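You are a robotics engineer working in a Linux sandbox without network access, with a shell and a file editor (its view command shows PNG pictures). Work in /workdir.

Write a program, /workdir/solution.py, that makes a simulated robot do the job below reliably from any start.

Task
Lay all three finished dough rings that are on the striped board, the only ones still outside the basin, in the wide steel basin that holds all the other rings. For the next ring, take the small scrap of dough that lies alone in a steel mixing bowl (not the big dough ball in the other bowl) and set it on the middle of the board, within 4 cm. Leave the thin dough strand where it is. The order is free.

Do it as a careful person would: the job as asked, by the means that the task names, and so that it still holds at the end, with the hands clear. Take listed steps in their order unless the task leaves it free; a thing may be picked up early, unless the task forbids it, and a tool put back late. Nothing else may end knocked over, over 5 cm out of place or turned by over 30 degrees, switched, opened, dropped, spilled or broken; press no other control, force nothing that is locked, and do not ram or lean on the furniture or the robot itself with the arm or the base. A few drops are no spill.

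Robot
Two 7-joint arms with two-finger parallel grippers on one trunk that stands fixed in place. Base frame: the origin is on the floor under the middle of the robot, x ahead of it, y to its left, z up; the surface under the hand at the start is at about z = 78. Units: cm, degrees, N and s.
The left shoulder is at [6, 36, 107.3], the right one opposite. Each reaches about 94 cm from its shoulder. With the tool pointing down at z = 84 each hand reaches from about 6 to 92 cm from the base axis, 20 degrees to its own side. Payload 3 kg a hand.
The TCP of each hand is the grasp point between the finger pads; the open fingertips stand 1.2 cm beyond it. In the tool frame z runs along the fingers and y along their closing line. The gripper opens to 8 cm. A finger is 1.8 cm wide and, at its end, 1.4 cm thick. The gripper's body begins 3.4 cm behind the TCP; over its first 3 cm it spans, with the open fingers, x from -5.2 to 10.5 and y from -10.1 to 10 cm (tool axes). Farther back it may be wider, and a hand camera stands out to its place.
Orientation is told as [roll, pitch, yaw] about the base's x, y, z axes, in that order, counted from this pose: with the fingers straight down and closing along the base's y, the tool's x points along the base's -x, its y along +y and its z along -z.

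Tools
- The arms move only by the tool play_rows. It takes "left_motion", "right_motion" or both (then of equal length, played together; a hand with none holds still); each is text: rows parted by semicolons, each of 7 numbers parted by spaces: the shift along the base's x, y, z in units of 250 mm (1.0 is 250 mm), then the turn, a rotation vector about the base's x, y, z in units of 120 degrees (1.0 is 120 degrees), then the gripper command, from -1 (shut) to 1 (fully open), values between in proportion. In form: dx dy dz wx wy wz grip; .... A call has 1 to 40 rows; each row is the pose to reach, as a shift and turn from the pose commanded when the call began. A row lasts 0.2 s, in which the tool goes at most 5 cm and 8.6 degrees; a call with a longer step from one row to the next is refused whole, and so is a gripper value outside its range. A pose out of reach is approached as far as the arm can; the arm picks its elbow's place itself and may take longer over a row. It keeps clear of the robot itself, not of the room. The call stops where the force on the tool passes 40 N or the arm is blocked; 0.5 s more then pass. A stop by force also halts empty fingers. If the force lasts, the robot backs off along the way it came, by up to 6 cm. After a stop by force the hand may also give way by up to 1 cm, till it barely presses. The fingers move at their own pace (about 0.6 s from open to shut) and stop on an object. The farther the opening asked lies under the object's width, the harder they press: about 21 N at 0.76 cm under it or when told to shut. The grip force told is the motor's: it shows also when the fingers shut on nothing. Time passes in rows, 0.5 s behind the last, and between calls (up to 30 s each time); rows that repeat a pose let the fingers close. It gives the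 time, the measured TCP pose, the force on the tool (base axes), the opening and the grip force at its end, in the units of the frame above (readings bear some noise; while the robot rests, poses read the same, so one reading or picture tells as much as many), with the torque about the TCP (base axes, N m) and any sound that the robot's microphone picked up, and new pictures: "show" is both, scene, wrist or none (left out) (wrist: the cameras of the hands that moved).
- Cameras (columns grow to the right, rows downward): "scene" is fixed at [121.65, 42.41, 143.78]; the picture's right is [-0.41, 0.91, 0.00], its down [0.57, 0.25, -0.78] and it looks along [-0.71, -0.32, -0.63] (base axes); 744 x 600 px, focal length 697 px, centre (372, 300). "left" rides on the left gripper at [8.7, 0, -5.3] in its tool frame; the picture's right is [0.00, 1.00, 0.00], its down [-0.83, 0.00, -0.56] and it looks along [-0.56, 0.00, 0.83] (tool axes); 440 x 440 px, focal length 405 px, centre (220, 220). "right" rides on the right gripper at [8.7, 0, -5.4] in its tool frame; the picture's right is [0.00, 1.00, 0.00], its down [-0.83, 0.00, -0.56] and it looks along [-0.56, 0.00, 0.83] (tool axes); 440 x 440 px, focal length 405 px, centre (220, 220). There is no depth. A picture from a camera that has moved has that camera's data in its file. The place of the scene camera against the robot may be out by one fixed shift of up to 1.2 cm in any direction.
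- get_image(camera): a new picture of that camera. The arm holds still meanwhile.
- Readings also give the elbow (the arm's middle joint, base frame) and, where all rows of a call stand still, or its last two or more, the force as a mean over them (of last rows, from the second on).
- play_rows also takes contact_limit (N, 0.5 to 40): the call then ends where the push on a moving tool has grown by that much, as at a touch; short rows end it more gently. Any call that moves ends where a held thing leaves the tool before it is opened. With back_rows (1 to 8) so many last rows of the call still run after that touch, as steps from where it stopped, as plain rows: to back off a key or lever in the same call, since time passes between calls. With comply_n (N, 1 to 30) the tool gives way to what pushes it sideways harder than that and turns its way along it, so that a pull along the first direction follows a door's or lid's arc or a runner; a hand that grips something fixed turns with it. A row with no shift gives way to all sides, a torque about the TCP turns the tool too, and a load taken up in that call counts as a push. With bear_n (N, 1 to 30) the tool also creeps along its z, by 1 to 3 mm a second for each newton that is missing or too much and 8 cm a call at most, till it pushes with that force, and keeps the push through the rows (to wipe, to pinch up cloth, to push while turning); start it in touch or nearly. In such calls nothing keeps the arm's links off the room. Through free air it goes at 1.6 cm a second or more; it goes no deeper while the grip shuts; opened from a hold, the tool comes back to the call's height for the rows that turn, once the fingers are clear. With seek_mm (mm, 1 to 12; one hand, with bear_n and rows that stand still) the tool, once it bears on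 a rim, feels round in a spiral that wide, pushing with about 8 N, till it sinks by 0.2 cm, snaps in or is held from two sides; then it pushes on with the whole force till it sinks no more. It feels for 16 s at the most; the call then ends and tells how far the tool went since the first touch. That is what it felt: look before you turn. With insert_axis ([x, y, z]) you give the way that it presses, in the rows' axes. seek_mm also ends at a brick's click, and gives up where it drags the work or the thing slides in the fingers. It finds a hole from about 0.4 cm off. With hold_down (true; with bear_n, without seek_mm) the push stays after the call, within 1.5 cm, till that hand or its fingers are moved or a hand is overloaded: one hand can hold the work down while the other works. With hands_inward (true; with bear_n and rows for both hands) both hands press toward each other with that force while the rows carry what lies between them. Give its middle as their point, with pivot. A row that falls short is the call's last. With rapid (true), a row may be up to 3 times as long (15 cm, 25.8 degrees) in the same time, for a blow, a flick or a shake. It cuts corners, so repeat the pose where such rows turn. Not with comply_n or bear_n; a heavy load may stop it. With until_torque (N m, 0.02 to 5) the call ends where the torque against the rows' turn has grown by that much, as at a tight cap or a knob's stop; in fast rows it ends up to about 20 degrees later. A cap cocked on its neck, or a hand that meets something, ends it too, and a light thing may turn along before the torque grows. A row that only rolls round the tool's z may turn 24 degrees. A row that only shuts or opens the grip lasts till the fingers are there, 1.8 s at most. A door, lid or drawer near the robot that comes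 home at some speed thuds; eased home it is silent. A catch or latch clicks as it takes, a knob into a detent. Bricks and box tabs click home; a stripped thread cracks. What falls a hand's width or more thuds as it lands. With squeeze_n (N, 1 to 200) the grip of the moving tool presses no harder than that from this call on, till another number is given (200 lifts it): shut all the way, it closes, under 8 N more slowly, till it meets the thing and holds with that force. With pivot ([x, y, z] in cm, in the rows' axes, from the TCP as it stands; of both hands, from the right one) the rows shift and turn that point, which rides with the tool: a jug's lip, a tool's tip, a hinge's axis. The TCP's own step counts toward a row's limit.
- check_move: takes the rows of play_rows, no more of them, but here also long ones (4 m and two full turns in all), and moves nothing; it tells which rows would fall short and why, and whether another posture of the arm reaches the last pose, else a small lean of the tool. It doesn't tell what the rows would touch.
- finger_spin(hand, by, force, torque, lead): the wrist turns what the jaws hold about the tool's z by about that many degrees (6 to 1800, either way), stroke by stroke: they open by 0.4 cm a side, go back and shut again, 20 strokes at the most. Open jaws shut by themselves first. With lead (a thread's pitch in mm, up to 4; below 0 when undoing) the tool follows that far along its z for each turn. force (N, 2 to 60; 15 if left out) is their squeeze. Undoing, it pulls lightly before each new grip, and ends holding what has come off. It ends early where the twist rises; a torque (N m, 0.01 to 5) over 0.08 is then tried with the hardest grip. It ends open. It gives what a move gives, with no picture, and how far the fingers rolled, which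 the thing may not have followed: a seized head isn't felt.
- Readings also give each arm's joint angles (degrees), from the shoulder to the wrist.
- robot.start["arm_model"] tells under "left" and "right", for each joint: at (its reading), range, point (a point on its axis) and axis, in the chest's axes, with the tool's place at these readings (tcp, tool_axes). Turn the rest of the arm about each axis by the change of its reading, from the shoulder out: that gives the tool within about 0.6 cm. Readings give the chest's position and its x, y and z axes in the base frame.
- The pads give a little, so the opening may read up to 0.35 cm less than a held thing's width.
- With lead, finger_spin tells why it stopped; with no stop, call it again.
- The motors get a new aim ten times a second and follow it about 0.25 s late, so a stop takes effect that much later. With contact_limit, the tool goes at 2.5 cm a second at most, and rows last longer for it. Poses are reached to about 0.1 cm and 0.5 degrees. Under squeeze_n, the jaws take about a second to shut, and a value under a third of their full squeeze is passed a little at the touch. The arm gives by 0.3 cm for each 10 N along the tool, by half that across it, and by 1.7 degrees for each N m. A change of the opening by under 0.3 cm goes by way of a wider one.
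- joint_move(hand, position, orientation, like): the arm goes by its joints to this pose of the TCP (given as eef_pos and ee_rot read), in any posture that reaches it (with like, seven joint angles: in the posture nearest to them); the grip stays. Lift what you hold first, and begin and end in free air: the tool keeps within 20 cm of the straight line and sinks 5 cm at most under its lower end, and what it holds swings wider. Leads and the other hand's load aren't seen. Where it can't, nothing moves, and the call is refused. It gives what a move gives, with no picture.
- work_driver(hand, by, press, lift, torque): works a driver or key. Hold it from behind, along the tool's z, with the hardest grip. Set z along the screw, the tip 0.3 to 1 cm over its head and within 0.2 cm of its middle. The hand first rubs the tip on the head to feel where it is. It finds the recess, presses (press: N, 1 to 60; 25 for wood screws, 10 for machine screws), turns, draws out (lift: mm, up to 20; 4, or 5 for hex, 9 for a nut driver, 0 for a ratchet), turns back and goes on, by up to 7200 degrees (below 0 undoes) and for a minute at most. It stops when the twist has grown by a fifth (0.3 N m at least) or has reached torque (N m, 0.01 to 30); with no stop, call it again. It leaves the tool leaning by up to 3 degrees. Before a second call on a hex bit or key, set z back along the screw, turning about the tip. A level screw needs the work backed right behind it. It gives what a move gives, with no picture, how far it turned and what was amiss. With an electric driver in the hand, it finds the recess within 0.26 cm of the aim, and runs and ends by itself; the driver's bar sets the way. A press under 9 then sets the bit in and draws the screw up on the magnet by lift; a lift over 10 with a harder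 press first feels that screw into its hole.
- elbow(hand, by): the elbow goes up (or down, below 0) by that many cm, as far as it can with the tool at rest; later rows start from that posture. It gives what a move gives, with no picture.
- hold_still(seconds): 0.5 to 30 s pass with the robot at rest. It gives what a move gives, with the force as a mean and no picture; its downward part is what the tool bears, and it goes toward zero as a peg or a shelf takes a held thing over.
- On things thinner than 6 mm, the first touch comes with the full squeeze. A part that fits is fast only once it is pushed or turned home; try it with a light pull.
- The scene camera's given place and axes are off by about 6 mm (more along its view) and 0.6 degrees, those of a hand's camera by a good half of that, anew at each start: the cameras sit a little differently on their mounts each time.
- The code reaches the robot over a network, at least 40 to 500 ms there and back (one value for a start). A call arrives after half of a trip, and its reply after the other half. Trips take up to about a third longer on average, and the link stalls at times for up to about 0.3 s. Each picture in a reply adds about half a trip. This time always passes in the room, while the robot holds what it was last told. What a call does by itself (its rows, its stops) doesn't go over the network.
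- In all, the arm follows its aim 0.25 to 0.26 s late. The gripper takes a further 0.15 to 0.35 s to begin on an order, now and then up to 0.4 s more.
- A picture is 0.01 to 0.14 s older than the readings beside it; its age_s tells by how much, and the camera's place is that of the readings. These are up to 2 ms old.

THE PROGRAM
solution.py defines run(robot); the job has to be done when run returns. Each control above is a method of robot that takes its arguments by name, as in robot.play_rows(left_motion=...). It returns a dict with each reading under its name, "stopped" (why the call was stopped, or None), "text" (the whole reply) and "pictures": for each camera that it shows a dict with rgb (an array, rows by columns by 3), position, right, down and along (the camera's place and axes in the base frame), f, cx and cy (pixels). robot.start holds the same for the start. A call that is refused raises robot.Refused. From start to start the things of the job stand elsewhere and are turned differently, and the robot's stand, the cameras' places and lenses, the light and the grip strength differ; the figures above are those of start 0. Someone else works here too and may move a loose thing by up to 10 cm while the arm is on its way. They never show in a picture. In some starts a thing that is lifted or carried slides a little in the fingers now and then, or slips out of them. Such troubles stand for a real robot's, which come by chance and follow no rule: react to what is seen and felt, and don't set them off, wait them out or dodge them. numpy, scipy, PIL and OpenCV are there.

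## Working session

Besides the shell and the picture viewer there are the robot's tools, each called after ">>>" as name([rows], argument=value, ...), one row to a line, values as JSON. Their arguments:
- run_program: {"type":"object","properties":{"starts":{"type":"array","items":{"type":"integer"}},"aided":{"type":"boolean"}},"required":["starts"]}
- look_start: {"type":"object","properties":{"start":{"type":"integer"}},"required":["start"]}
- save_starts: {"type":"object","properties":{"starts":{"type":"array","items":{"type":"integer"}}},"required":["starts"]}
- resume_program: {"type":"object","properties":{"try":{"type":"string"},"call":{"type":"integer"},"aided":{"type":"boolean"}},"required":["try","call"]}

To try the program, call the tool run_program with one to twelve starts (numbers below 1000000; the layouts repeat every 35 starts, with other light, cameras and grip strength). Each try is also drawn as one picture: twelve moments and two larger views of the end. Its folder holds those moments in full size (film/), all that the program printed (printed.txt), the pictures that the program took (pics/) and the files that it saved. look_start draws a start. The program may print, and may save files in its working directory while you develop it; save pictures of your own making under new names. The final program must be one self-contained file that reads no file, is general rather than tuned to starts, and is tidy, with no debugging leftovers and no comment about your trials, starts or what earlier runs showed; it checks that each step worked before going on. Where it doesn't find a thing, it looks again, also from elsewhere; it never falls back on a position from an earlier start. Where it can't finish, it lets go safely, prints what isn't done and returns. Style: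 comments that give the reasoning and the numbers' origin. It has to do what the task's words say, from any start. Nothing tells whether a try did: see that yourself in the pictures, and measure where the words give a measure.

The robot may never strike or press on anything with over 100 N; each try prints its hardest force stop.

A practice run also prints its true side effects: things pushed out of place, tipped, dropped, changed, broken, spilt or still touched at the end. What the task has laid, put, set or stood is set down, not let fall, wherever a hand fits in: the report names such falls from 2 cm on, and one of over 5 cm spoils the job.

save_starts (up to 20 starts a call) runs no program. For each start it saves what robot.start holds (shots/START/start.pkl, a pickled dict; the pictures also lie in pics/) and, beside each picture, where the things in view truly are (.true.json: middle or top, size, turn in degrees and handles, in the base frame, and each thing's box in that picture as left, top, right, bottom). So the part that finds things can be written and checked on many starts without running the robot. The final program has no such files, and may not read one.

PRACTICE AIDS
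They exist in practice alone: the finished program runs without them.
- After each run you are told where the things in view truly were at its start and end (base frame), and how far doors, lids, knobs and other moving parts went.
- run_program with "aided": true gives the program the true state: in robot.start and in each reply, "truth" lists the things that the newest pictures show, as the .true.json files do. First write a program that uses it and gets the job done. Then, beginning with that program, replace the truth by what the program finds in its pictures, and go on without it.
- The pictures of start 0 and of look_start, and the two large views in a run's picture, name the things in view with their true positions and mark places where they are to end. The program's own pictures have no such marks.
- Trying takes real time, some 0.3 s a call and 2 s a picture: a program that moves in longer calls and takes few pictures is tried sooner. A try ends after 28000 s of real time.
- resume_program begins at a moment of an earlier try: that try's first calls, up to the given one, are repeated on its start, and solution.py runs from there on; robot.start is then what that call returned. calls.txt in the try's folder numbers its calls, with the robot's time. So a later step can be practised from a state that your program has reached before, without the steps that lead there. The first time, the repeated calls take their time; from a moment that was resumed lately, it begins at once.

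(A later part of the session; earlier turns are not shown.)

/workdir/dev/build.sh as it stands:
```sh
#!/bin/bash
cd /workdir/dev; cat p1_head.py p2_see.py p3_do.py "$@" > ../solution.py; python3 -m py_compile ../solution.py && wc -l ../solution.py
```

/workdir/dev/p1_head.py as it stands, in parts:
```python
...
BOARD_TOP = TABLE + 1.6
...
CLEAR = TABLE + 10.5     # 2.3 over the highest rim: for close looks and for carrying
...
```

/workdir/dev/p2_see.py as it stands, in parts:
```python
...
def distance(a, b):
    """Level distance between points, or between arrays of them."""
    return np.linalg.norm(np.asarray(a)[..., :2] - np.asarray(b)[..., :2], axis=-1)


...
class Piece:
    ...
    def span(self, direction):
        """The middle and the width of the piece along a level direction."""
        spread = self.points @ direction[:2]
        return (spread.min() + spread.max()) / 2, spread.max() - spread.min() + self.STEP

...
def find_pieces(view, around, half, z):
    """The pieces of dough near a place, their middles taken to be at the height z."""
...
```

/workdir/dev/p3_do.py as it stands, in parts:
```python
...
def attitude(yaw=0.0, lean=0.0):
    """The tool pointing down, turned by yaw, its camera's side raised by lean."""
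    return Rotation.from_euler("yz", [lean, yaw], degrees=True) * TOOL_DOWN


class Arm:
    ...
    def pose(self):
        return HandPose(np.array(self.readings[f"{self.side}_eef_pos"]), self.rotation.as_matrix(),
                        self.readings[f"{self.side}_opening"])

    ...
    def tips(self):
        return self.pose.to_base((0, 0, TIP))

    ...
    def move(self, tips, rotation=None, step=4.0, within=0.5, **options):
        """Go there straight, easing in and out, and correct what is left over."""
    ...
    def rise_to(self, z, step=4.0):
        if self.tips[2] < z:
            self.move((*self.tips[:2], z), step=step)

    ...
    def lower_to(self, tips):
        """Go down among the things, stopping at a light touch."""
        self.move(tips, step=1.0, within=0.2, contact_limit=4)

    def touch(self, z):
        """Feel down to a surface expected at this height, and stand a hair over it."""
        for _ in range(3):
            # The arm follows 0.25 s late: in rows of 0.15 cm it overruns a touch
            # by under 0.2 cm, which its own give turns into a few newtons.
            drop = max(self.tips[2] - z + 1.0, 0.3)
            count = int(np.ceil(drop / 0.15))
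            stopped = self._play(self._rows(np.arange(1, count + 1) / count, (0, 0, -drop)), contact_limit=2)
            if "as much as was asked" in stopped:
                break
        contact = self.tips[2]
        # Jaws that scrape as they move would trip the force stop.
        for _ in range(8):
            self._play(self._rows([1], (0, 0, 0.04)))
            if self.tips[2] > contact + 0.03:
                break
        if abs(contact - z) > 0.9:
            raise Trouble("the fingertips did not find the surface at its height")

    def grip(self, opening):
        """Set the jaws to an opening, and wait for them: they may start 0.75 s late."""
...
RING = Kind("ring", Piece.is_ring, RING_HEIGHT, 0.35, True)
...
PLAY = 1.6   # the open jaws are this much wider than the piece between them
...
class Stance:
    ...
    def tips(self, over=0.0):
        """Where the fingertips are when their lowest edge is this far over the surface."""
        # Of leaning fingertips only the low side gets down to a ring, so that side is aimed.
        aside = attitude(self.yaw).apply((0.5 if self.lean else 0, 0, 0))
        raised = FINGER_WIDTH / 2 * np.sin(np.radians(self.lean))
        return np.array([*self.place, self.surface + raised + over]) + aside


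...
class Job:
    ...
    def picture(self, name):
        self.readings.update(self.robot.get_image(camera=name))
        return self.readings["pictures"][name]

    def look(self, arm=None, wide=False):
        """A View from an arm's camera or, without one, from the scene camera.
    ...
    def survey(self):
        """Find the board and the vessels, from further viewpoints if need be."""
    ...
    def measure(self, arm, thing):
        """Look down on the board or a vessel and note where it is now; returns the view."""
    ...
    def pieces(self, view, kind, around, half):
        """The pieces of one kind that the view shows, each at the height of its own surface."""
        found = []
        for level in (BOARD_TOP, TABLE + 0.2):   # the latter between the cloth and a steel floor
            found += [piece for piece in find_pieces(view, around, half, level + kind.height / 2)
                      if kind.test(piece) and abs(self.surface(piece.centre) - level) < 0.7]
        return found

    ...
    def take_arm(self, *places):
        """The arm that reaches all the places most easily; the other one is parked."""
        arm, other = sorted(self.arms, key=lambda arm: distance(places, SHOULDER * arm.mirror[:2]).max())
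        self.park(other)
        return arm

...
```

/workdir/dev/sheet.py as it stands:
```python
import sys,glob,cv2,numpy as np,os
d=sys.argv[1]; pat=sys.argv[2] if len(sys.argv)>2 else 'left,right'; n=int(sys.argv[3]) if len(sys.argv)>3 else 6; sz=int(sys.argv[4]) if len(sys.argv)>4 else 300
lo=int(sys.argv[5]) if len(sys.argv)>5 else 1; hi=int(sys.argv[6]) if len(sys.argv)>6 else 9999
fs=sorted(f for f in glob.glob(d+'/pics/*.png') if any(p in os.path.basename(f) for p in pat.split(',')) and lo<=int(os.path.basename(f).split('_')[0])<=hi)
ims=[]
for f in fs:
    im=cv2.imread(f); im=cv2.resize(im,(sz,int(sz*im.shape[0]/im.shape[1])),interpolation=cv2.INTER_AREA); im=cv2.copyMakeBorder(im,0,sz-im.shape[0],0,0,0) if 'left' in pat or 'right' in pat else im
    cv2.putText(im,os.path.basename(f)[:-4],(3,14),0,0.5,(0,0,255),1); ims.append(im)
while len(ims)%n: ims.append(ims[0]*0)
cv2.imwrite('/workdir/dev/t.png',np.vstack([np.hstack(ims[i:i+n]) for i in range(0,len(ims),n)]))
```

View /workdir/dev/t.png

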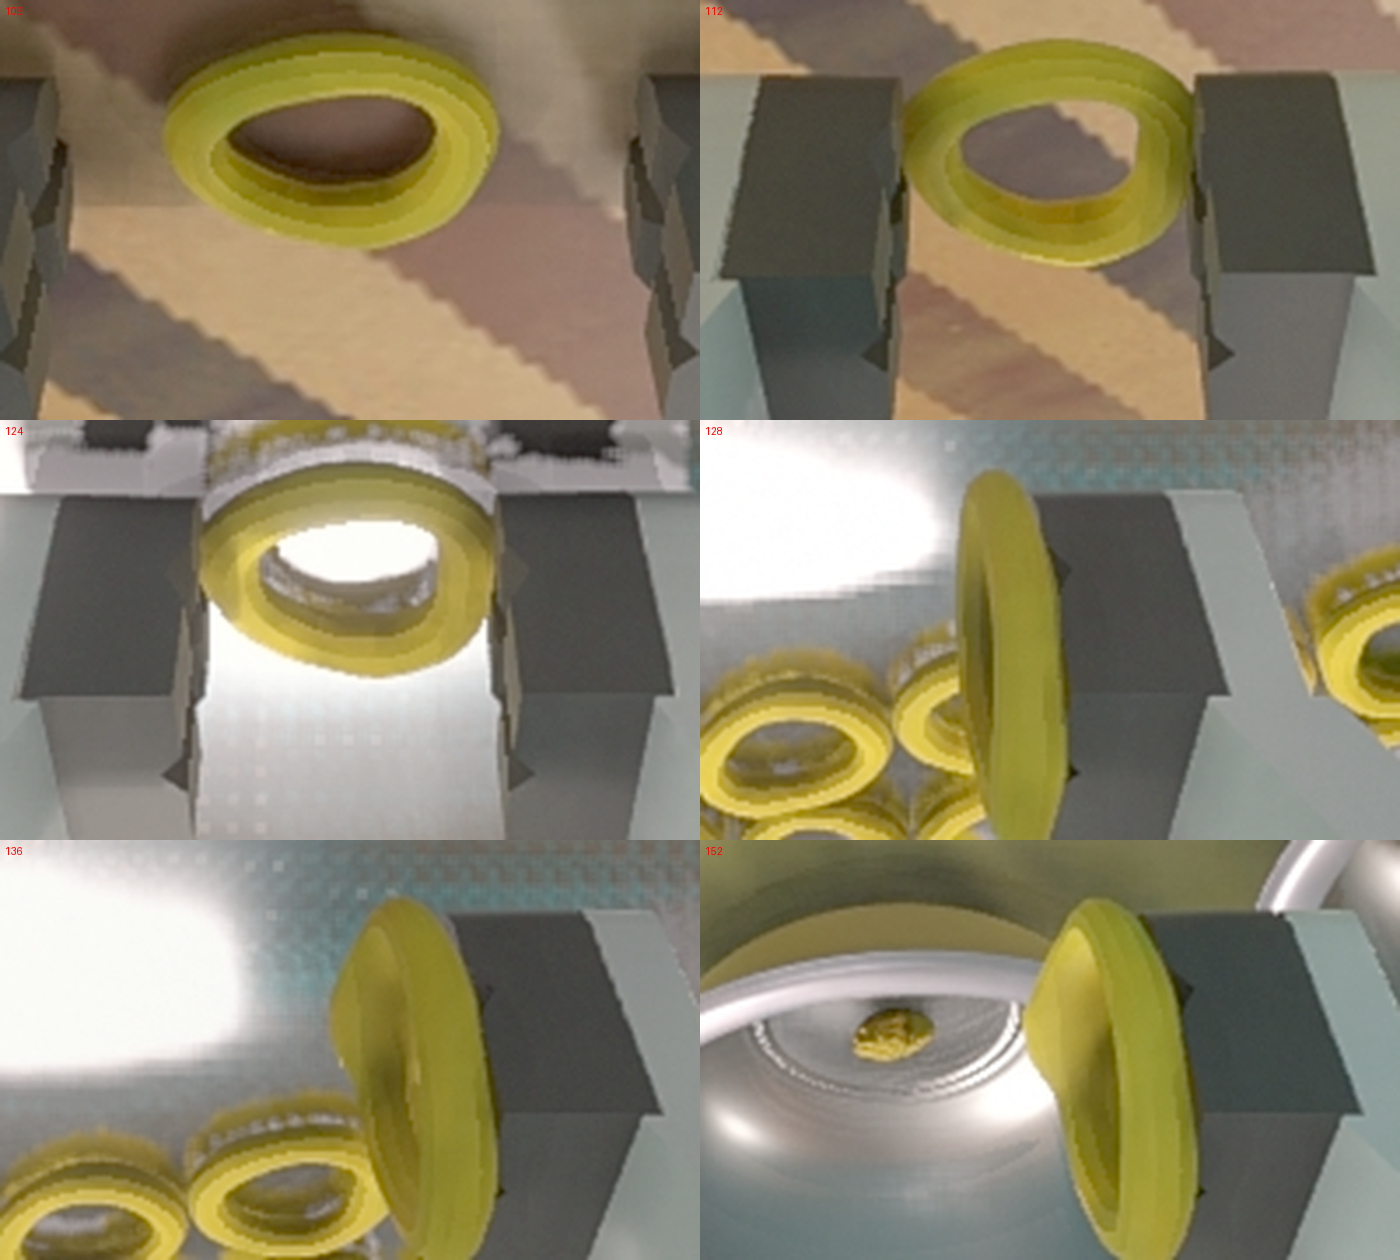

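```bash
cd /workdir/dev; cat > exp4.py <<'E'

def tell(job, arm, tag):
    job.picture(arm.side)
    rings=[t for t in job.readings.get('truth',[]) if 'ring' in str(t.get('name',t))]
    def mid(t):
        return np.array(t.get('middle', t.get('top',(0,0,0))))
    near=sorted(rings,key=lambda t:np.linalg.norm(mid(t)-arm.tips))[:1]
    print(tag,'tips',arm.tips.round(2),'op',arm.pose.opening,'F',job.readings[arm.side+'_contact_force'],'ring rel',[(mid(t)-arm.tips).round(2) for t in near])
def run(robot):
    job=Job(robot); arm=job.arms[1]
    tell(job,arm,'start')
    print(job.readings.get('truth',[None])[:1])
    arm.grip(arm.opening+PLAY); tell(job,arm,'open')
    for i in range(3):
        arm.move(arm.tips+(0,0,1),step=0.5,within=0.3); tell(job,arm,'up')
E
./build.sh exp4.py
```

```text
994 ../solution.py
```

>>> resume_program(try="runs/021_start30", call=101, aided=true)

```text
start 30: the program ran to its end; ended at 195 s after 9 calls; force stops 0; side effects: none; picture: runs/022_start30/film.png
truly, at the start (base frame, cm): dough scrap middle [71.2, 23.1, 79.2]; striped board top [44.0, 18.0, 79.6], turned 90.0 degrees; dough ring middle [42.0, 9.0, 79.8]; basin top [68.7, -17.5, 78.4], turned 90.0 degrees; dough ring middle [49.0, 12.0, 79.8]; dough ring middle [38.0, 14.0, 79.8]; wide steel basin middle [68.7, -17.5, 82.0], turned 90.0 degrees; steel mixing bowl middle [56.0, 47.5, 82.1], turned 90.0 degrees; dough ring middle [66.7, -26.4, 78.6]; dough ring middle [66.1, -28.8, 78.6]; dough ball middle [56.5, 47.0, 80.5]; hanging ring middle [44.3, 1.5, 78.5], turned to -0.4 degrees (shut -1.0, open 100.0); dough ring middle [66.6, -31.3, 78.6]; dough ring middle [69.4, -26.8, 78.6]; dough ring middle [68.6, -29.2, 78.6]; dough strand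 middle [38.9, 27.0, 79.8]
truly, at the end (base frame, cm): dough scrap middle [71.2, 23.1, 79.2]; striped board top [44.0, 18.0, 79.6], turned 90.0 degrees; dough ring middle [41.9, 9.0, 79.8]; basin top [68.7, -17.5, 78.4], turned 90.0 degrees; dough ring middle [68.8, -17.4, 78.6]; dough ring middle [72.8, -17.3, 78.6]; wide steel basin middle [68.7, -17.5, 82.0], turned 90.0 degrees; dough ring middle [77.1, -20.9, 78.6]; dough ring middle [75.9, -23.3, 78.6]; dough ring middle [79.4, -14.8, 78.6]; dough ring middle [73.9, -24.6, 78.6]; dough ring middle [80.2, -17.2, 78.6]; dough ring middle [80.3, -19.5, 78.6]; dough ring middle [79.5, -21.7, 78.6]; dough ring middle [79.0, -12.4, 78.6]; dough ring middle [78.1, -23.5, 78.6]
truly, parts that move: hanging ring turns from -1 (shut) to 100 (open) degrees: -0.4 at the start, -0.4 to -0.2 on the way, -0.4 at the end
start tips [ 72.7  -17.45  78.55] op 2.13 F [-0.1, 0.7, 0.1] ring rel [array([-72.7 ,  17.45, -78.55])]
[{'name': 'dough scrap', 'centre': [71.2, 23.1, 79.2], 'corners': [[70.2, 22.8, 79.3], [71.4, 21.5, 79.2], [72.5, 23.6, 78.8], [70.9, 24.9, 79.2]], 'top_z': 80.1}]
open tips [ 72.7  -17.46  78.64] op 3.72 F [0.7, 0.5, 0.3] ring rel [array([-72.7 ,  17.46, -78.64])]
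up tips [ 72.59 -17.54  79.63] op 3.72 F [0.0, -0.5, 0.5] ring rel [array([-72.59,  17.54, -79.63])]
up tips [ 72.52 -17.42  80.58] op 3.72 F [-0.2, -0.4, -1.0] ring rel [array([-72.52,  17.42, -80.58])]
up tips [ 72.71 -17.38  81.62] op 3.72 F [-0.6, 0.4, 0.1] ring rel [array([-72.71,  17.38, -81.62])]
```

```bash
cd /workdir/dev; cat > exp4.py <<'E'

def run(robot):
    job=Job(robot); arm=job.arms[1]
    job.picture('right')
    print(arm.tips, arm.pose.opening)
E
./build.sh exp4.py
```

```text
984 ../solution.py
```

>>> resume_program(try="runs/021_start30", call=104, aided=false)

```text
start 30: the program ran to its end; ended at 192 s after 1 calls; force stops 0; side effects: none; picture: runs/023_start30/film.png
truly, at the start (base frame, cm): dough scrap middle [71.2, 23.1, 79.2]; striped board top [44.0, 18.0, 79.6], turned 90.0 degrees; dough ring middle [42.0, 9.0, 79.8]; basin top [68.7, -17.5, 78.4], turned 90.0 degrees; dough ring middle [49.0, 12.0, 79.8]; dough ring middle [38.0, 14.0, 79.8]; wide steel basin middle [68.7, -17.5, 82.0], turned 90.0 degrees; steel mixing bowl middle [56.0, 47.5, 82.1], turned 90.0 degrees; dough ring middle [66.7, -26.4, 78.6]; dough ring middle [66.1, -28.8, 78.6]; dough ball middle [56.5, 47.0, 80.5]; hanging ring middle [44.3, 1.5, 78.5], turned to -0.4 degrees (shut -1.0, open 100.0); dough ring middle [66.6, -31.3, 78.6]; dough ring middle [69.4, -26.8, 78.6]; dough ring middle [68.6, -29.2, 78.6]; dough strand middle [38.9, 27.0, 79.8]
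truly, at the end (base frame, cm): dough scrap middle [71.2, 23.1, 79.2]; striped board top [44.0, 18.0, 79.6], turned 90.0 degrees; dough ring middle [41.9, 9.0, 79.8]; basin top [68.7, -17.5, 78.4], turned 90.0 degrees; dough ring middle [68.8, -17.4, 78.6]; dough ring middle [72.8, -17.2, 78.6]; wide steel basin middle [68.7, -17.5, 82.0], turned 90.0 degrees; dough ring middle [77.1, -20.9, 78.6]; dough ring middle [75.9, -23.3, 78.6]; dough ring middle [73.9, -24.6, 78.6]; dough ring middle [79.4, -14.8, 78.6]; dough ring middle [80.2, -17.2, 78.6]; dough ring middle [80.3, -19.5, 78.6]; dough ring middle [79.5, -21.7, 78.6]; dough ring middle [78.1, -23.5, 78.6]; dough ring middle [79.0, -12.4, 78.6]
truly, parts that move: hanging ring turns from -1 (shut) to 100 (open) degrees: -0.4 at the start, -0.4 to -0.4 on the way, -0.4 at the end
[ 72.58211628 -17.50627581  81.53001828] 3.73
```

```bash
cd /workdir/dev; cat exp3.py; ls; ls ../runs | tr '\n' ' ' | cut -c1-3000
```

```text
def log(*a):
    with open('log.txt','a') as f: print(*a,file=f)
def ramp(arm,aim,step,**k):
    n=int(np.ceil((arm.opening-aim)/step)); v=list(np.linspace(arm.opening,aim,n+1)[1:]); arm.opening=aim
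    arm._play({arm.side+'_motion':'; '.join(f'0 0 0 0 0 0 {o/4-1:.5f}' for o in v+[aim])},**k)
def run(robot):
    job=Job(robot); job.survey(); R=job.readings
    arm=job.take_arm(job.board.centre,job.basin.centre)
    rings=job.pieces(job.measure(arm,job.board),RING,job.board.centre,24)
    k=0
    for ring in rings:
        c=ring.centre
        arm.rise_to(CLEAR); arm.move((*c,CLEAR),attitude()); arm.grip(4.2)
        c=min(job.pieces(job.look(arm),RING,c,6),key=lambda p:distance(p.centre,c)).centre
        arm.lower_to((*c,BOARD_TOP+1)); arm.touch(BOARD_TOP); z=arm.tips[2]+.02
        def piece():
            P=[p for p in find_pieces(job.look(arm),arm.tips,3,BOARD_TOP+.22) if distance(p.centre,arm.tips)<1.5]
            return max(P,key=lambda p:p.area)
        try:
          for i in range(16):
            yaw=(30,-60)[i%2]; mode=MODES[(k+k//len(MODES))%len(MODES)]; k+=1
            arm.move((*c,z+.8),step=.5); arm.move((*c,z+.8),attitude(yaw),within=.15); arm.move((*c,z),step=.25,within=.1)
            cl=attitude(yaw).apply((0,1,0)); p=piece(); m,w=p.span(cl)
            arm.move(arm.tips+cl*(m-arm.tips@cl),step=.2,within=.12)
            aim=min(w,2.6)-.35; t=R['clock']
            if mode=='A': arm.grip(aim)
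            if mode=='R': ramp(arm,aim,.1)
            if mode=='T': ramp(arm,aim,.33)
            if mode=='Q': arm.opening=aim; arm._play(arm._rows([0,0,0]),squeeze_n=1.5)
            o=arm.pose.opening; f=R['right_gripper_force']; dt=R['clock']-t; zz=arm.tips[2]
            arm.opening=4.2; arm._play(arm._rows([0,0]),**({'squeeze_n':200} if mode=='Q' else {}))
            p=piece(); w2=p.span(cl)[1]; c=p.centre
            log(mode,f'w {w:.2f} aim {aim:.2f} op {o:.2f} f {f} dt {dt:.1f} z {zz:.2f} after {w2:.2f} over {aim-w2:.2f}')
        except Exception as e: log('ERR',repr(e))
    arm.rise_to(CLEAR)
MODES='RTQ'
a.png
around.py
base.py
build.sh
clean_v1.py
exp1.py
exp2.py
exp3.py
exp4.py
geo.py
ids.py
inject.py
laid.py
last.py
m_left_0.png
m_scene_0.png
m_scene_12.png
m_scene_24.png
mont.py
off.py
p1_head.py
p2_see.py
p2_see_v1.txt
p3_do.py
p3_do_v1.txt
plans.py
sheet.py
st.py
summ.py
t.png
t1.py
t2.py
t3.py
t4.py
t5.py
t6.py
t7.py
t8.py
t9.py
tab.py
wrap.py
003_start0 004_start0 005_start1 005_start2 005_start3 005_start4 005_start5 005_start6 005_start7 005_start8 006_start4 006_start5 006_start8 007_start10 007_start3 007_start4 007_start5 007_start8 007_start9 008_start3 009_start11 009_start12 010_start13 010_start14 010_start15 010_start16 010_start17 010_start18 010_start19 010_start20 010_start21 010_start22 010_start23 010_start24 011_start13 011_start15 011_start19 011_start24 012_start1 012_start2 012_start3 012_start4 012_start5 012_start6 013_start1 013_start2 013_start3 013_start4 014_start2 014_start3 014_start5 014_start6 014_start7 014_start8 015_start1 015_start2 015_start4 015_start6 016_start1 016_start3 016_start4 017_start4 018_start1 018_start2 018_start3 018_start4 019_start1 019_start2 019_start3 019_start5 019_start6 020_start15 020_start19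 020_start6 021_start25 021_start26 021_start27 021_start28 021_start29 021_start30 021_start31 021_start32 021_start33 021_start34 021_start35 021_start36 022_start30 023_start30 
```

```bash
cd /workdir/dev; cat > exp5.py <<'E'

np.set_printoptions(precision=2,suppress=True,linewidth=200)
def log(*a):
    with open('log.txt','a') as f: print(*a,file=f)
def true_ring(job,near):
    T=[np.array(t['centre']) for t in job.readings['truth'] if t['name']=='dough ring' and 'centre' in t]
    return min(T,key=lambda c:np.linalg.norm(c-near))
def run(robot):
    job=Job(robot); job.survey(); R=job.readings
    arm=job.take_arm(job.board.centre,job.basin.centre)
    rings=job.pieces(job.measure(arm,job.board),RING,job.board.centre,24)
    k=0
    for ring in rings:
        c=ring.centre
        arm.rise_to(CLEAR); arm.move((*c,CLEAR),attitude()); arm.grip(4.2)
        c=min(job.pieces(job.look(arm),RING,c,6),key=lambda p:distance(p.centre,c)).centre
        arm.lower_to((*c,BOARD_TOP+1)); arm.touch(BOARD_TOP); z=arm.tips[2]+.02
        try:
          for i in range(10):
            yaw=(30,-60)[i%2]; h=HS[k%len(HS)]; k+=1
            arm.move((*c,z+1.5),attitude(yaw),within=.3); arm.move((*c,z),step=.4,within=.1)
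            cl=attitude(yaw).apply((0,1,0))
            P=[p for p in find_pieces(job.look(arm),arm.tips,3,BOARD_TOP+.22) if distance(p.centre,arm.tips)<1.5]
            p=max(P,key=lambda p:p.area); m,w=p.span(cl)
            arm.move(arm.tips+cl*(m-arm.tips@cl),step=.2,within=.12)
            arm.grip(min(w,2.6)-.35)
            arm.move((*arm.tips[:2],z+h),step=.3,within=.1)
            arm.grip(4.2)
            arm.move((*arm.tips[:2],z+2.0),step=.5,within=.3)
            job.picture(arm.side); t=true_ring(job,arm.tips)
            log(k,f'h {h} w {w:.2f} ring over board {t[2]-BOARD_TOP:.2f}', (t-arm.tips)@arm.pose.axes)
            c=t[:2]
            if t[2]-BOARD_TOP>1.5:
                log('CLING'); return
        except Exception as e: log('ERR',repr(e))
    arm.rise_to(CLEAR)
HS=(0.2,0.5,1.2)
E
./build.sh exp5.py
```

```text
1016 ../solution.py
```

>>> run_program(starts=[30,34,4], aided=true)

```text
start 30: the program ran to its end; ended at 578 s after 350 calls; force stops 0; side effects: none; picture: runs/024_start30/film.png
truly, at the start (base frame, cm): dough scrap middle [71.2, 23.1, 79.2]; striped board top [44.0, 18.0, 79.6], turned 90.0 degrees; dough ring middle [42.0, 9.0, 79.8]; basin top [68.7, -17.5, 78.4], turned 90.0 degrees; dough ring middle [49.0, 12.0, 79.8]; dough ring middle [38.0, 14.0, 79.8]; wide steel basin middle [68.7, -17.5, 82.0], turned 90.0 degrees; steel mixing bowl middle [56.0, 47.5, 82.1], turned 90.0 degrees; dough ring middle [66.7, -26.4, 78.6]; dough ring middle [66.1, -28.8, 78.6]; dough ball middle [56.5, 47.0, 80.5]; hanging ring middle [44.3, 1.5, 78.5], turned to -0.4 degrees (shut -1.0, open 100.0); dough ring middle [66.6, -31.3, 78.6]; dough ring middle [69.4, -26.8, 78.6]; dough ring middle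 [68.6, -29.2, 78.6]; dough strand middle [38.9, 27.0, 79.8]
truly, at the end (base frame, cm): dough scrap middle [71.2, 23.1, 79.2]; striped board top [44.0, 18.0, 79.6], turned 90.0 degrees; dough ring middle [41.8, 8.8, 79.8]; basin top [68.7, -17.5, 78.4], turned 90.0 degrees; dough ring middle [49.2, 11.6, 79.9]; dough ring middle [38.0, 14.0, 79.8]; striped board middle [44.0, 17.7, 78.8], turned 90.0 degrees; hanging ring middle [44.4, 1.5, 78.5], turned to -0.4 degrees (shut -1.0, open 100.0); dough strand middle [38.9, 27.0, 79.8]; steel mixing bowl middle [71.0, 23.0, 82.1], turned 90.0 degrees; dough ring middle [67.7, -3.5, 78.6]; dough ring middle [70.1, -4.0, 78.6]; dough ring middle [68.8, -5.9, 78.6]; dough ring middle [72.6, -3.9, 78.6]; dough ring middle [71.7, -6.0, 78.6]; dough ring middle [74.9, -4.8, 78.6]
truly, parts that move: hanging ring turns from -1 (shut) to 100 (open) degrees: -0.4 at the start, -0.4 to -0.2 on the way, -0.4 at the end

start 34: the program ran to its end; ended at 470 s after 322 calls; force stops 0; side effects: none; picture: runs/024_start34/film.png
truly, at the start (base frame, cm): dough scrap middle [71.2, 23.1, 79.2]; striped board top [44.0, 18.0, 79.6], turned 90.0 degrees; dough ring middle [42.0, 9.0, 79.8]; basin top [68.7, -17.5, 78.4], turned 90.0 degrees; dough ring middle [49.0, 12.0, 79.8]; dough ring middle [38.0, 14.0, 79.8]; steel mixing bowl middle [71.0, 23.0, 82.1], turned 90.0 degrees; steel mixing bowl middle [56.0, 47.5, 82.1], turned 90.0 degrees; wide steel basin middle [68.7, -17.5, 82.0], turned 90.0 degrees; dough ball middle [56.5, 47.0, 80.5]; striped board middle [44.0, 17.7, 78.8], turned 90.0 degrees; dough ring middle [66.7, -26.4, 78.6]; dough ring middle [66.1, -28.8, 78.6];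 dough ring middle [69.4, -26.8, 78.6]; dough ring middle [66.6, -31.3, 78.6]; dough ring middle [68.6, -29.2, 78.6]
truly, at the end (base frame, cm): dough scrap middle [71.4, 23.2, 79.2]; striped board top [44.0, 18.0, 79.6], turned 90.0 degrees; dough ring middle [48.7, 13.9, 79.9]; basin top [68.7, -17.5, 78.4], turned 90.0 degrees; dough ring middle [50.3, 13.8, 80.2]; dough ring middle [36.3, 13.4, 80.1]; striped board middle [44.0, 17.7, 78.8], turned 90.0 degrees; hanging ring middle [44.3, 1.5, 78.5], turned to -0.4 degrees (shut -1.0, open 100.0); dough strand middle [38.9, 27.0, 79.8]; steel mixing bowl middle [71.2, 23.1, 82.1], turned 90.0 degrees; dough ring middle [67.7, -3.5, 78.6]; dough ring middle [70.1, -4.0, 78.6]; dough ring middle [68.8, -5.9, 78.6]; dough ring middle [72.6, -3.9, 78.6]; dough ring middle [71.7, -6.0, 78.6]; dough ring middle [74.9, -4.8, 78.6]
truly, parts that move: hanging ring turns from -1 (shut) to 100 (open) degrees: -0.4 at the start, -0.4 to -0.2 on the way, -0.4 at the end

start 4: the program ran to its end; ended at 490 s after 299 calls; force stops 0; side effects: none; picture: runs/024_start4/film.png
truly, at the start (base frame, cm): dough scrap middle [71.2, 33.1, 79.2]; striped board top [44.0, 28.0, 79.6], turned 90.0 degrees; dough ring middle [42.0, 19.0, 79.8]; basin top [68.7, -7.5, 78.4], turned 90.0 degrees; dough ring middle [49.0, 22.0, 79.8]; dough ring middle [38.0, 24.0, 79.8]; dough strand middle [38.9, 37.0, 79.8]; striped board middle [44.0, 27.7, 78.8], turned 90.0 degrees; steel mixing bowl middle [71.0, 33.0, 82.1], turned 90.0 degrees; steel mixing bowl middle [56.0, 57.5, 82.1], turned 90.0 degrees; dough ball middle [56.5, 57.0, 80.5]; hanging ring middle [44.3, 11.5, 78.5], turned to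 -0.4 degrees (shut -1.0, open 100.0); wide steel basin middle [68.7, -7.5, 82.0], turned 90.0 degrees; dough ring middle [66.7, -16.4, 78.6]; dough ring middle [66.1, -18.8, 78.6]; dough ring middle [67.7, 6.4, 78.6]
truly, at the end (base frame, cm): dough scrap middle [71.2, 33.1, 79.2]; striped board top [44.0, 28.0, 79.6], turned 90.0 degrees; dough ring middle [42.6, 19.3, 79.8]; basin top [68.7, -7.5, 78.4], turned 90.0 degrees; dough ring middle [48.9, 22.0, 79.8]; dough ring middle [38.0, 23.8, 80.1]; striped board middle [44.0, 27.7, 78.8], turned 90.0 degrees; hanging ring middle [44.3, 11.5, 78.5], turned to -0.4 degrees (shut -1.0, open 100.0); dough strand middle [38.9, 37.0, 79.8]; steel mixing bowl middle [71.0, 33.0, 82.1], turned 90.0 degrees; dough ring middle [67.7, 6.4, 78.6]; dough ring middle [70.1, 6.0, 78.6]; dough ring middle [68.8, 4.1, 78.6]; dough ring middle [72.6, 6.1, 78.6]; dough ring middle [71.7, 4.0, 78.6]; dough ring middle [74.9, 5.2, 78.6]
truly, parts that move: hanging ring turns from -1 (shut) to 100 (open) degrees: -0.4 at the start, -0.4 to -0.2 on the way, -0.4 at the end
```

```bash
cd /workdir; for s in 30 34 4; do echo == $s; cat runs/024_start$s/log.txt; done
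```

```text
== 30
1 h 0.2 w 2.48 ring over board 0.20 [-0.    0.22  1.99]
2 h 0.5 w 2.31 ring over board 0.20 [-0.24 -0.1   1.84]
3 h 1.2 w 3.08 ring over board 0.20 [ 0.05 -0.03  1.88]
4 h 0.2 w 2.21 ring over board 0.20 [-0.01  0.08  2.05]
5 h 0.5 w 2.69 ring over board 0.20 [-0.04  0.01  2.05]
6 h 1.2 w 2.27 ring over board 0.20 [-0.03  0.08  1.84]
7 h 0.2 w 2.60 ring over board 0.20 [ 0.   -0.05  2.02]
8 h 0.5 w 2.22 ring over board 0.20 [ 0.09 -0.08  1.96]
9 h 1.2 w 2.67 ring over board 0.20 [ 0.17 -0.13  1.91]
10 h 0.2 w 2.19 ring over board 0.20 [0.23 0.06 2.06]
11 h 0.5 w 2.48 ring over board 0.20 [-0.05 -0.17  2.05]
12 h 1.2 w 2.51 ring over board 0.20 [-0.13 -0.33  2.05]
13 h 0.2 w 2.52 ring over board 0.20 [ 0.03 -0.09  2.16]
14 h 0.5 w 2.46 ring over board 0.20 [ 0.04 -0.23  1.96]
15 h 1.2 w 2.64 ring over board 0.20 [ 0.03 -0.09  2.  ]
16 h 0.2 w 2.45 ring over board 0.20 [-0.09 -0.11  1.92]
17 h 0.5 w 2.63 ring over board 0.20 [-0.15 -0.21  1.96]
18 h 1.2 w 2.45 ring over board 0.20 [-0.07  0.23  2.05]
19 h 0.2 w 2.63 ring over board 0.20 [ 0.01 -0.06  2.03]
20 h 0.5 w 2.48 ring over board 0.20 [ 0.06 -0.02  1.98]
21 h 1.2 w 2.30 ring over board 0.20 [-0.24 -0.09  2.05]
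22 h 0.2 w 2.77 ring over board 0.20 [0.03 0.08 2.07]
23 h 0.5 w 2.30 ring over board 0.20 [ 0.12 -0.33  1.99]
24 h 1.2 w 2.64 ring over board 0.20 [-0.14 -0.09  1.96]
25 h 0.2 w 2.43 ring over board 0.20 [0.01 0.09 2.  ]
26 h 0.5 w 2.62 ring over board 0.20 [-0.01 -0.01  1.97]
27 h 1.2 w 2.45 ring over board 0.20 [0.1  0.06 2.07]
28 h 0.2 w 3.24 ring over board 0.30 [ 0.02 -0.03  1.76]
29 h 0.5 w 2.62 ring over board 0.20 [0.05 0.11 2.06]
30 h 1.2 w 2.52 ring over board 0.30 [-0.01 -0.14  1.86]
== 34
1 h 0.2 w 2.48 ring over board 0.20 [0.05 0.07 1.99]
2 h 0.5 w 2.44 ring over board 0.20 [ 0.17 -1.27  2.03]
3 h 1.2 w 2.42 ring over board 0.20 [0.12 0.03 2.  ]
4 h 0.2 w 3.02 ring over board 0.20 [-0.09 -0.16  1.93]
5 h 0.5 w 2.17 ring over board 0.20 [0.13 0.02 1.87]
6 h 1.2 w 2.58 ring over board 0.20 [-0.1  -0.01  1.93]
7 h 0.2 w 2.35 ring over board 0.20 [-0.02  0.1   2.04]
8 h 0.5 w 3.04 ring over board 0.50 [ 0.06 -0.26  1.67]
9 h 1.2 w 2.61 ring over board 0.50 [0.08 0.1  1.66]
10 h 0.2 w 1.94 ring over board 0.50 [ 0.05 -0.1   1.66]
11 h 0.5 w 2.49 ring over board 0.20 [-0.25 -1.38  2.04]
12 h 1.2 w 2.40 ring over board 0.20 [0.02 0.77 2.  ]
13 h 0.2 w 2.73 ring over board 0.20 [ 0.02 -0.02  1.9 ]
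14 h 0.5 w 2.51 ring over board 0.20 [0.12 0.25 1.93]
15 h 1.2 w 2.79 ring over board 0.20 [-0.02  0.78  1.9 ]
16 h 0.2 w 2.41 ring over board 0.20 [-0.07  0.11  1.97]
17 h 0.5 w 2.75 ring over board 0.20 [-0.05  0.23  1.9 ]
18 h 1.2 w 2.43 ring over board 0.20 [0.05 0.92 1.87]
19 h 0.2 w 2.76 ring over board 0.20 [ 0.07 -0.19  1.92]
20 h 0.5 w 2.57 ring over board 1.10 [0.42 1.27 1.06]
21 h 1.2 w 2.33 ring over board 0.30 [-0.1   0.55  2.09]
22 h 0.2 w 2.58 ring over board 0.40 [0.06 0.44 1.92]
23 h 0.5 w 2.53 ring over board 0.50 [ 0.03 -0.14  1.86]
24 h 1.2 w 2.37 ring over board 0.60 [0.05 0.54 1.75]
25 h 0.2 w 4.36 ring over board 0.50 [0.25 0.03 1.75]
26 h 0.5 w 2.40 ring over board 0.60 [0.08 0.25 1.63]
27 h 1.2 w 4.09 ring over board 0.50 [-0.02 -0.49  1.77]
28 h 0.2 w 2.43 ring over board 0.70 [-0.07  0.06  1.54]
29 h 0.5 w 4.23 ring over board 0.60 [-0.1  -0.13  1.7 ]
30 h 1.2 w 2.38 ring over board 0.60 [-0.14  0.57  1.78]
== 4
1 h 0.2 w 2.49 ring over board 0.20 [0.12 0.04 1.9 ]
2 h 0.5 w 2.47 ring over board 0.20 [-0.09  0.2   1.95]
3 h 1.2 w 2.53 ring over board 0.20 [0.17 0.09 2.05]
4 h 0.2 w 2.52 ring over board 0.20 [0.02 0.07 2.07]
5 h 0.5 w 3.23 ring over board 0.20 [-0.04  0.13  1.87]
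6 h 1.2 w 2.34 ring over board 0.20 [-0.02  0.02  1.94]
7 h 0.2 w 2.88 ring over board 0.50 [ 0.04 -0.07  1.62]
8 h 0.5 w 2.25 ring over board 0.50 [0.1 0.  1.7]
9 h 1.2 w 2.16 ring over board 0.50 [ 0.06 -0.12  1.67]
10 h 0.2 w 2.41 ring over board 0.50 [0.15 0.02 1.73]
11 h 0.5 w 2.48 ring over board 0.20 [-0.01 -0.09  2.  ]
12 h 1.2 w 2.53 ring over board 0.20 [-0.1   0.42  2.  ]
13 h 0.2 w 2.60 ring over board 0.20 [-0.02  0.    1.87]
14 h 0.5 w 2.54 ring over board 0.20 [0.   0.05 1.97]
15 h 1.2 w 2.74 ring over board 0.20 [ 0.01 -0.02  1.88]
16 h 0.2 w 2.61 ring over board 0.20 [0.04 0.07 2.03]
17 h 0.5 w 2.72 ring over board 0.20 [0.   0.03 1.92]
18 h 1.2 w 2.61 ring over board 0.20 [-0.1   0.05  2.  ]
19 h 0.2 w 2.62 ring over board 0.20 [-0.07  0.06  1.94]
20 h 0.5 w 2.65 ring over board 0.20 [-0.12 -0.05  2.  ]
21 h 1.2 w 2.33 ring over board 0.20 [-0.01 -0.04  1.95]
22 h 0.2 w 2.79 ring over board 0.20 [-0.11  0.01  1.98]
23 h 0.5 w 2.33 ring over board 0.20 [ 0.04 -0.03  1.92]
24 h 1.2 w 2.77 ring over board 0.20 [0.19 0.06 2.  ]
25 h 0.2 w 2.54 ring over board 0.20 [ 0.   -0.07  2.04]
26 h 0.5 w 2.61 ring over board 0.20 [-0.07 -0.18  1.94]
27 h 1.2 w 2.51 ring over board 0.20 [-0.09 -0.02  1.94]
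28 h 0.2 w 2.62 ring over board 0.20 [-0.07  0.05  1.95]
29 h 0.5 w 2.56 ring over board 0.20 [0.08 0.   1.92]
30 h 1.2 w 2.57 ring over board 0.20 [ 0.16 -0.11  1.92]
```

```bash
cd /workdir; grep -l "did not stay" runs/*/log.txt runs/*/printed.txt 2>/dev/null; for f in runs/01[0-9]_*/log.txt; do python3 - $f <<'E'
import sys,re
L=open(sys.argv[1]).read().split('\n')
for i,l in enumerate(L):
    if 'lies_at' in l and 'False' in l:
        # a release: preceded by opening grip after set_down
        prev=[x for x in L[max(0,i-14):i] if x.startswith('  ')]
        if any('set_down' in x for x in prev):
            n=[x for x in L[max(0,i-3):i] if 'image' in x]
            print(sys.argv[1],i,n,l[:100])
E
done
```

```text
runs/018_start2/log.txt
runs/018_start2/log.txt 105 ['62 image right']   lies_at [ St([ 68.75 -22.62] y0 l0) ring] -> False
```

```bash
cd /workdir; sed -n 55,140p runs/018_start2/log.txt | cut -c1-190; python3 dev/sheet.py runs/018_start2 right 5 300 20 110
```

```text
33 r t 52.6 rows 12 at [26.28, 13.02, 111.09] [0.1, -0.1, 0.2] F [-0.7, -0.6, 0.6] op 4.01 0.0 
34 image right
  find_again [] -> Board([43.5 13. ] 87 f0.71)
35 image scene
  find_again [] -> Board([42.75 13.  ] 90 f0.82)
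  pieces [ ring [43.5 13. ] 24] -> [Piece([37.99  9.06] w2.28 l2.64 a3.2 h1 c0) Piece([41.95  4.04] w2.35 l2.55 a3.0 h1 c0) Piece([49.    7.01] w1.98 l3.11 a3.9 h1 c0)]
  next_ring [] -> Piece([49.    7.01] w1.98 l3.11 a3.9 h1 c0)
INJECT ring 2 (None,)
36 r t 58.2 rows 12 at [49.05, 7.04, 89.95] [0.0, 0.2, -0.2] F [0.4, -0.4, -0.3] op 4.01 0.0 
37 image right
  pieces [ ring [49.    7.01] 6] -> [Piece([49.03  7.05] w1.95 l3.17 a3.7 h1 c0)]
  can_reach [[49.03  7.05 79.6 ] ] -> True
  plan_grasp [right  Piece([49.03  7.05] w1.95 l3.17 a3.7 h1 c0) ring] -> St([49.03  7.05] y70 l0)
39 r t 60.9 rows 3 at [49.02, 7.04, 89.97] [0.0, 0.1, -0.2] F [0.5, 0.3, 0.5] op 4.8 0.0 
  grip [4.77] -> None
40 r t 64.3 rows 14 at [48.93, 7.17, 89.51] [0.1, 0.1, 69.8] F [-0.7, -0.9, -0.2] op 4.8 0.1 
41 r t 68.1 rows 11 at [49.08, 7.06, 82.61] [0.1, 0.1, 69.7] F [0.3, -0.3, 0.5] op 4.8 0.1 
42 image right
  pieces [ ring [49.03  7.05] 6] -> [Piece([48.92  6.99] w2.06 l3.10 a3.9 h1 c0)]
43 r t 69.5 rows 2 at [48.86, 6.98, 81.74] [0.0, 0.1, 69.8] F [0.2, 0.3, -0.6] op 4.8 0.0 
44 r t 71.7 rows 13 at [48.82, 7.03, 80.82] [0.1, 0.1, 69.7] F [0.9, -0.7, 0.8] op 4.8 0.0 STOP stopped in row 8 (right hand): the force on the tool changed by as much as was asked; the 
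45 r t 72.5 rows 1 at [48.86, 6.86, 80.85] [0.1, 0.1, 69.7] F [0.3, 1.0, -0.4] op 4.8 0.1 
46 r t 73.3 rows 1 at [48.87, 6.88, 80.95] [0.1, 0.1, 69.7] F [0.5, 0.2, -0.1] op 4.8 0.0 
  touch [79.60] -> None
47 image right
48 r t 75.5 rows 3 at [48.86, 6.88, 80.95] [0.1, 0.1, 70.1] F [0.7, -0.5, 0.8] op 2.33 0.1 
  grip [2.35] -> None
49 r t 78.4 rows 11 at [49.01, 6.95, 84.38] [0.1, 0.1, 70.1] F [0.2, 0.6, 0.2] op 2.33 0.0 
50 image right
  dough_between_fingers [] -> 0.58
  lies_at [ St([48.92  6.99] y70 l0) ring] -> False
  pick [right Piece([49.    7.01] w1.98 l3.11 a3.9 h1 c0) ring] -> St([48.92  6.99] y70 l0)
51 r t 80.2 rows 4 at [48.98, 6.94, 89.64] [0.0, 0.0, 70.1] F [-0.2, -0.2, -0.1] op 2.33 0.0 
52 r t 83.6 rows 14 at [68.68, -22.66, 89.65] [0.2, 0.3, -0.1] F [-0.5, 0.5, 0.1] op 2.33 0.1 
53 image scene
  find_again [] -> V(B[ 67.75 -22.62] f0.59 d51)
  has_moved [V(B[ 68.75 -22.62] f0.77 d142)] -> False
54 image right
  plan_spot [ right V(B[ 68.75 -22.62] f0.77 d142) 0] -> St([ 68.75 -22.62] y0 l0)
55 r t 91.0 rows 14 at [68.71, -22.67, 80.81] [0.2, 0.2, -0.1] F [0.4, -0.6, -0.5] op 2.33 0.0 
56 r t 93.8 rows 15 at [68.82, -22.52, 79.65] [0.2, 0.2, -0.1] F [0.1, -0.2, 0.6] op 2.33 0.5 STOP stopped in row 11 (right hand): the force on the tool changed by as much as was asked; the
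57 r t 94.7 rows 1 at [68.77, -22.52, 79.65] [0.2, 0.2, -0.1] F [0.8, -1.1, 0.1] op 2.33 0.1 
58 r t 95.5 rows 1 at [68.69, -22.63, 79.71] [0.2, 0.2, -0.1] F [0.5, -0.2, 0.0] op 2.33 0.1 
  touch [78.40] -> None
  set_down [right St([ 68.75 -22.62] y0 l0)] -> None
59 image right
  dough_between_fingers [] -> 0.65
60 r t 97.5 rows 3 at [68.7, -22.61, 79.73] [0.2, 0.2, -0.1] F [-0.1, 1.0, -0.1] op 3.92 0.1 
  grip [3.95] -> None
61 r t 99.9 rows 9 at [68.86, -22.6, 82.67] [0.2, 0.2, -0.1] F [-0.3, -0.2, -0.4] op 3.92 0.1 
62 image right
  lies_at [ St([ 68.75 -22.62] y0 l0) ring] -> False
63 r t 101.6 rows 3 at [68.75, -22.55, 80.81] [0.2, 0.2, -0.1] F [-1.1, 0.7, 0.3] op 3.92 0.1 
64 r t 104.0 rows 15 at [68.63, -22.66, 79.95] [0.3, 0.2, -0.1] F [0.1, -0.6, 1.4] op 3.9 0.1 STOP stopped in row 9 (right hand): the force on the tool changed by as much as was asked; the 
65 r t 104.8 rows 1 at [68.64, -22.66, 79.95] [0.2, 0.2, -0.1] F [-0.2, -0.7, 1.1] op 3.9 0.1 
66 r t 105.6 rows 1 at [68.64, -22.66, 79.95] [0.2, 0.2, -0.1] F [0.7, 0.2, 1.1] op 3.9 0.1 
67 r t 106.4 rows 1 at [68.64, -22.66, 79.94] [0.2, 0.2, -0.1] F [0.9, -0.1, 1.1] op 3.9 0.1 
68 r t 107.3 rows 1 at [68.64, -22.66, 79.94] [0.2, 0.2, -0.1] F [-0.4, -0.3, 0.7] op 3.9 0.1 
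69 r t 108.1 rows 1 at [68.61, -22.65, 80.06] [0.2, 0.2, -0.1] F [-0.8, 0.0, 0.3] op 3.93 0.1 
  touch [78.40] -> None
70 r t 110.1 rows 7 at [67.79, -22.64, 80.13] [0.2, 0.2, -0.1] F [-0.5, -0.9, -0.2] op 3.93 0.1 
71 r t 111.7 rows 3 at [67.79, -22.64, 80.12] [0.2, 0.2, -0.1] F [0.3, 0.2, -0.5] op 5.49 0.0 
  grip [5.55] -> None
72 r t 114.1 rows 9 at [67.69, -22.64, 83.12] [0.2, 0.2, -0.1] F [0.2, -0.5, -0.4] op 5.49 0.1 
73 image right
  lies_at [ St([ 68.75 -22.62] y0 l0) ring] -> False
74 r t 116.2 rows 4 at [68.88, -22.44, 80.81] [0.2, 0.2, -0.1] F [0.3, 0.2, -0.5] op 5.49 0.1 
75 r t 117.0 rows 1 at [68.79, -22.7, 80.7] [0.2, 0.2, -0.1] F [0.0, -0.4, -0.1] op 5.49 0.1 
76 r t 119.2 rows 15 at [68.88, -22.81, 79.92] [0.3, 0.2, -0.1] F [0.2, -0.3, -0.1] op 5.51 0.0 STOP stopped in row 8 (right hand): the force on the tool changed by as much as was asked; the
77 r t 120.0 rows 1 at [68.76, -22.86, 79.94] [0.3, 0.2, -0.1] F [0.3, -0.1, 1.2] op 5.52 0.1 
78 r t 120.9 rows 1 at [68.75, -22.85, 79.93] [0.2, 0.2, -0.1] F [-0.3, -0.4, 0.4] op 5.52 0.0 
79 r t 121.7 rows 1 at [68.68, -22.85, 80.06] [0.2, 0.2, -0.1] F [0.4, 0.4, 0.1] op 5.52 0.2 
  touch [78.40] -> None
80 r t 123.7 rows 7 at [67.76, -22.8, 79.97] [0.2, 0.2, -0.1] F [-0.1, -0.6, 0.6] op 5.52 0.0 
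  let_go [right St([ 68.75 -22.62] y0 l0) ring] RAISED Trouble('the ring did not stay where it was put')
81 r t 125.0 rows 3 at [67.76, -22.8, 79.96] [0.2, 0.2, -0.1] F [1.2, -0.1, 0.8] op 5.52 0.0 
  grip [5.55] -> None
82 r t 128.6 rows 15 at [67.8, -22.78, 89.72] [0.2, 0.2, -0.1] F [-0.3, 0.4, 1.1] op 5.51 0.0 
  withdraw [] -> None
83 r t 133.8 rows 23 at [26.32, 12.88, 111.11] [-0.2, 0.1, -0.2] F [-0.4, -0.4, -0.9] op 5.51 0.1 
84 image right
  find_again [] -> Board([43.5  13.12] 87 f0.72)
85 image scene
  find_again [] -> Board([42.75 13.  ] 90 f0.83)
  pieces [ ring [43.5  13.12] 24] -> [Piece([38.    9.04] w2.34 l2.67 a3.4 h1 c0) Piece([41.94  4.01] w2.32 l2.57 a3.0 h1 c0)]
  next_ring [] -> Piece([41.94  4.01] w2.32 l2.57 a3.0 h1 c0)
```

View /workdir/dev/t.png

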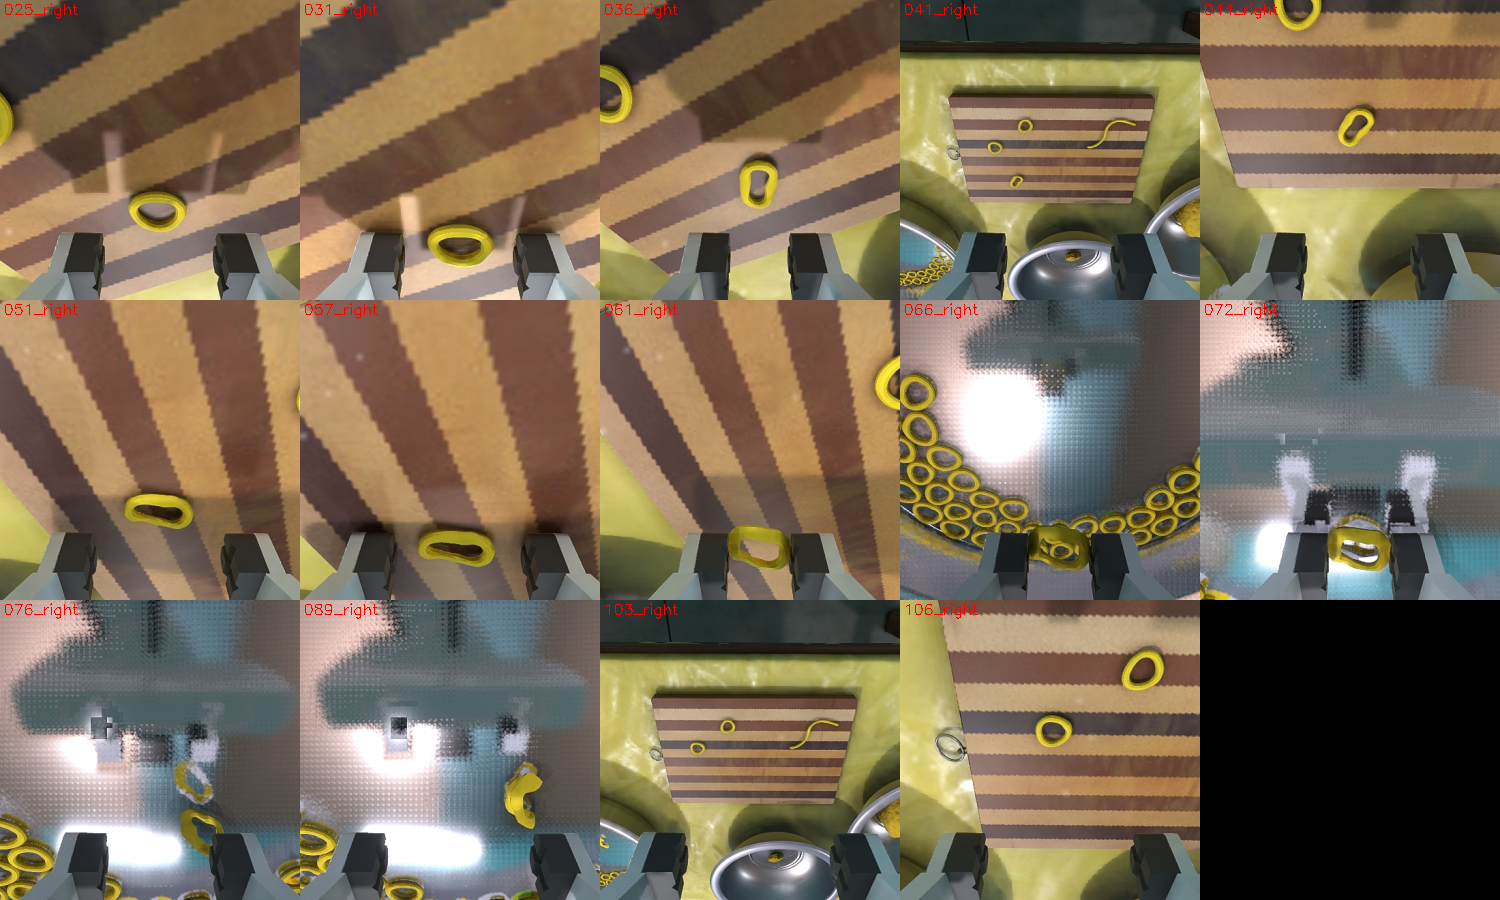

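```bash
cd /workdir/dev; python3 - <<'E'
s=open('exp5.py').read()
s=s.replace("h=HS[k%len(HS)]; k+=1","h=0.6; sq,wait=HS[(k+k//4)%len(HS)]; k+=1")
s=s.replace("arm.grip(min(w,2.6)-.35)","arm.grip(min(w,2.6)-sq)")
s=s.replace("            arm.grip(4.2)\n            arm.move((*arm.tips[:2],z+2.0),step=.5,within=.3)\n","            if wait: R.update(robot.hold_still(seconds=wait))\n            arm.grip(4.2)\n")
s=s.replace("f'h {h} w","f'sq {sq} wait {wait} w")
s=s.replace("range(10)","range(8)")
s=s.replace("HS=(0.2,0.5,1.2)","HS=((.35,0),(.35,20),(.6,0),(.6,20))")
open('exp6.py','w').write(s)
E
./build.sh exp6.py
```

```text
1016 ../solution.py
```

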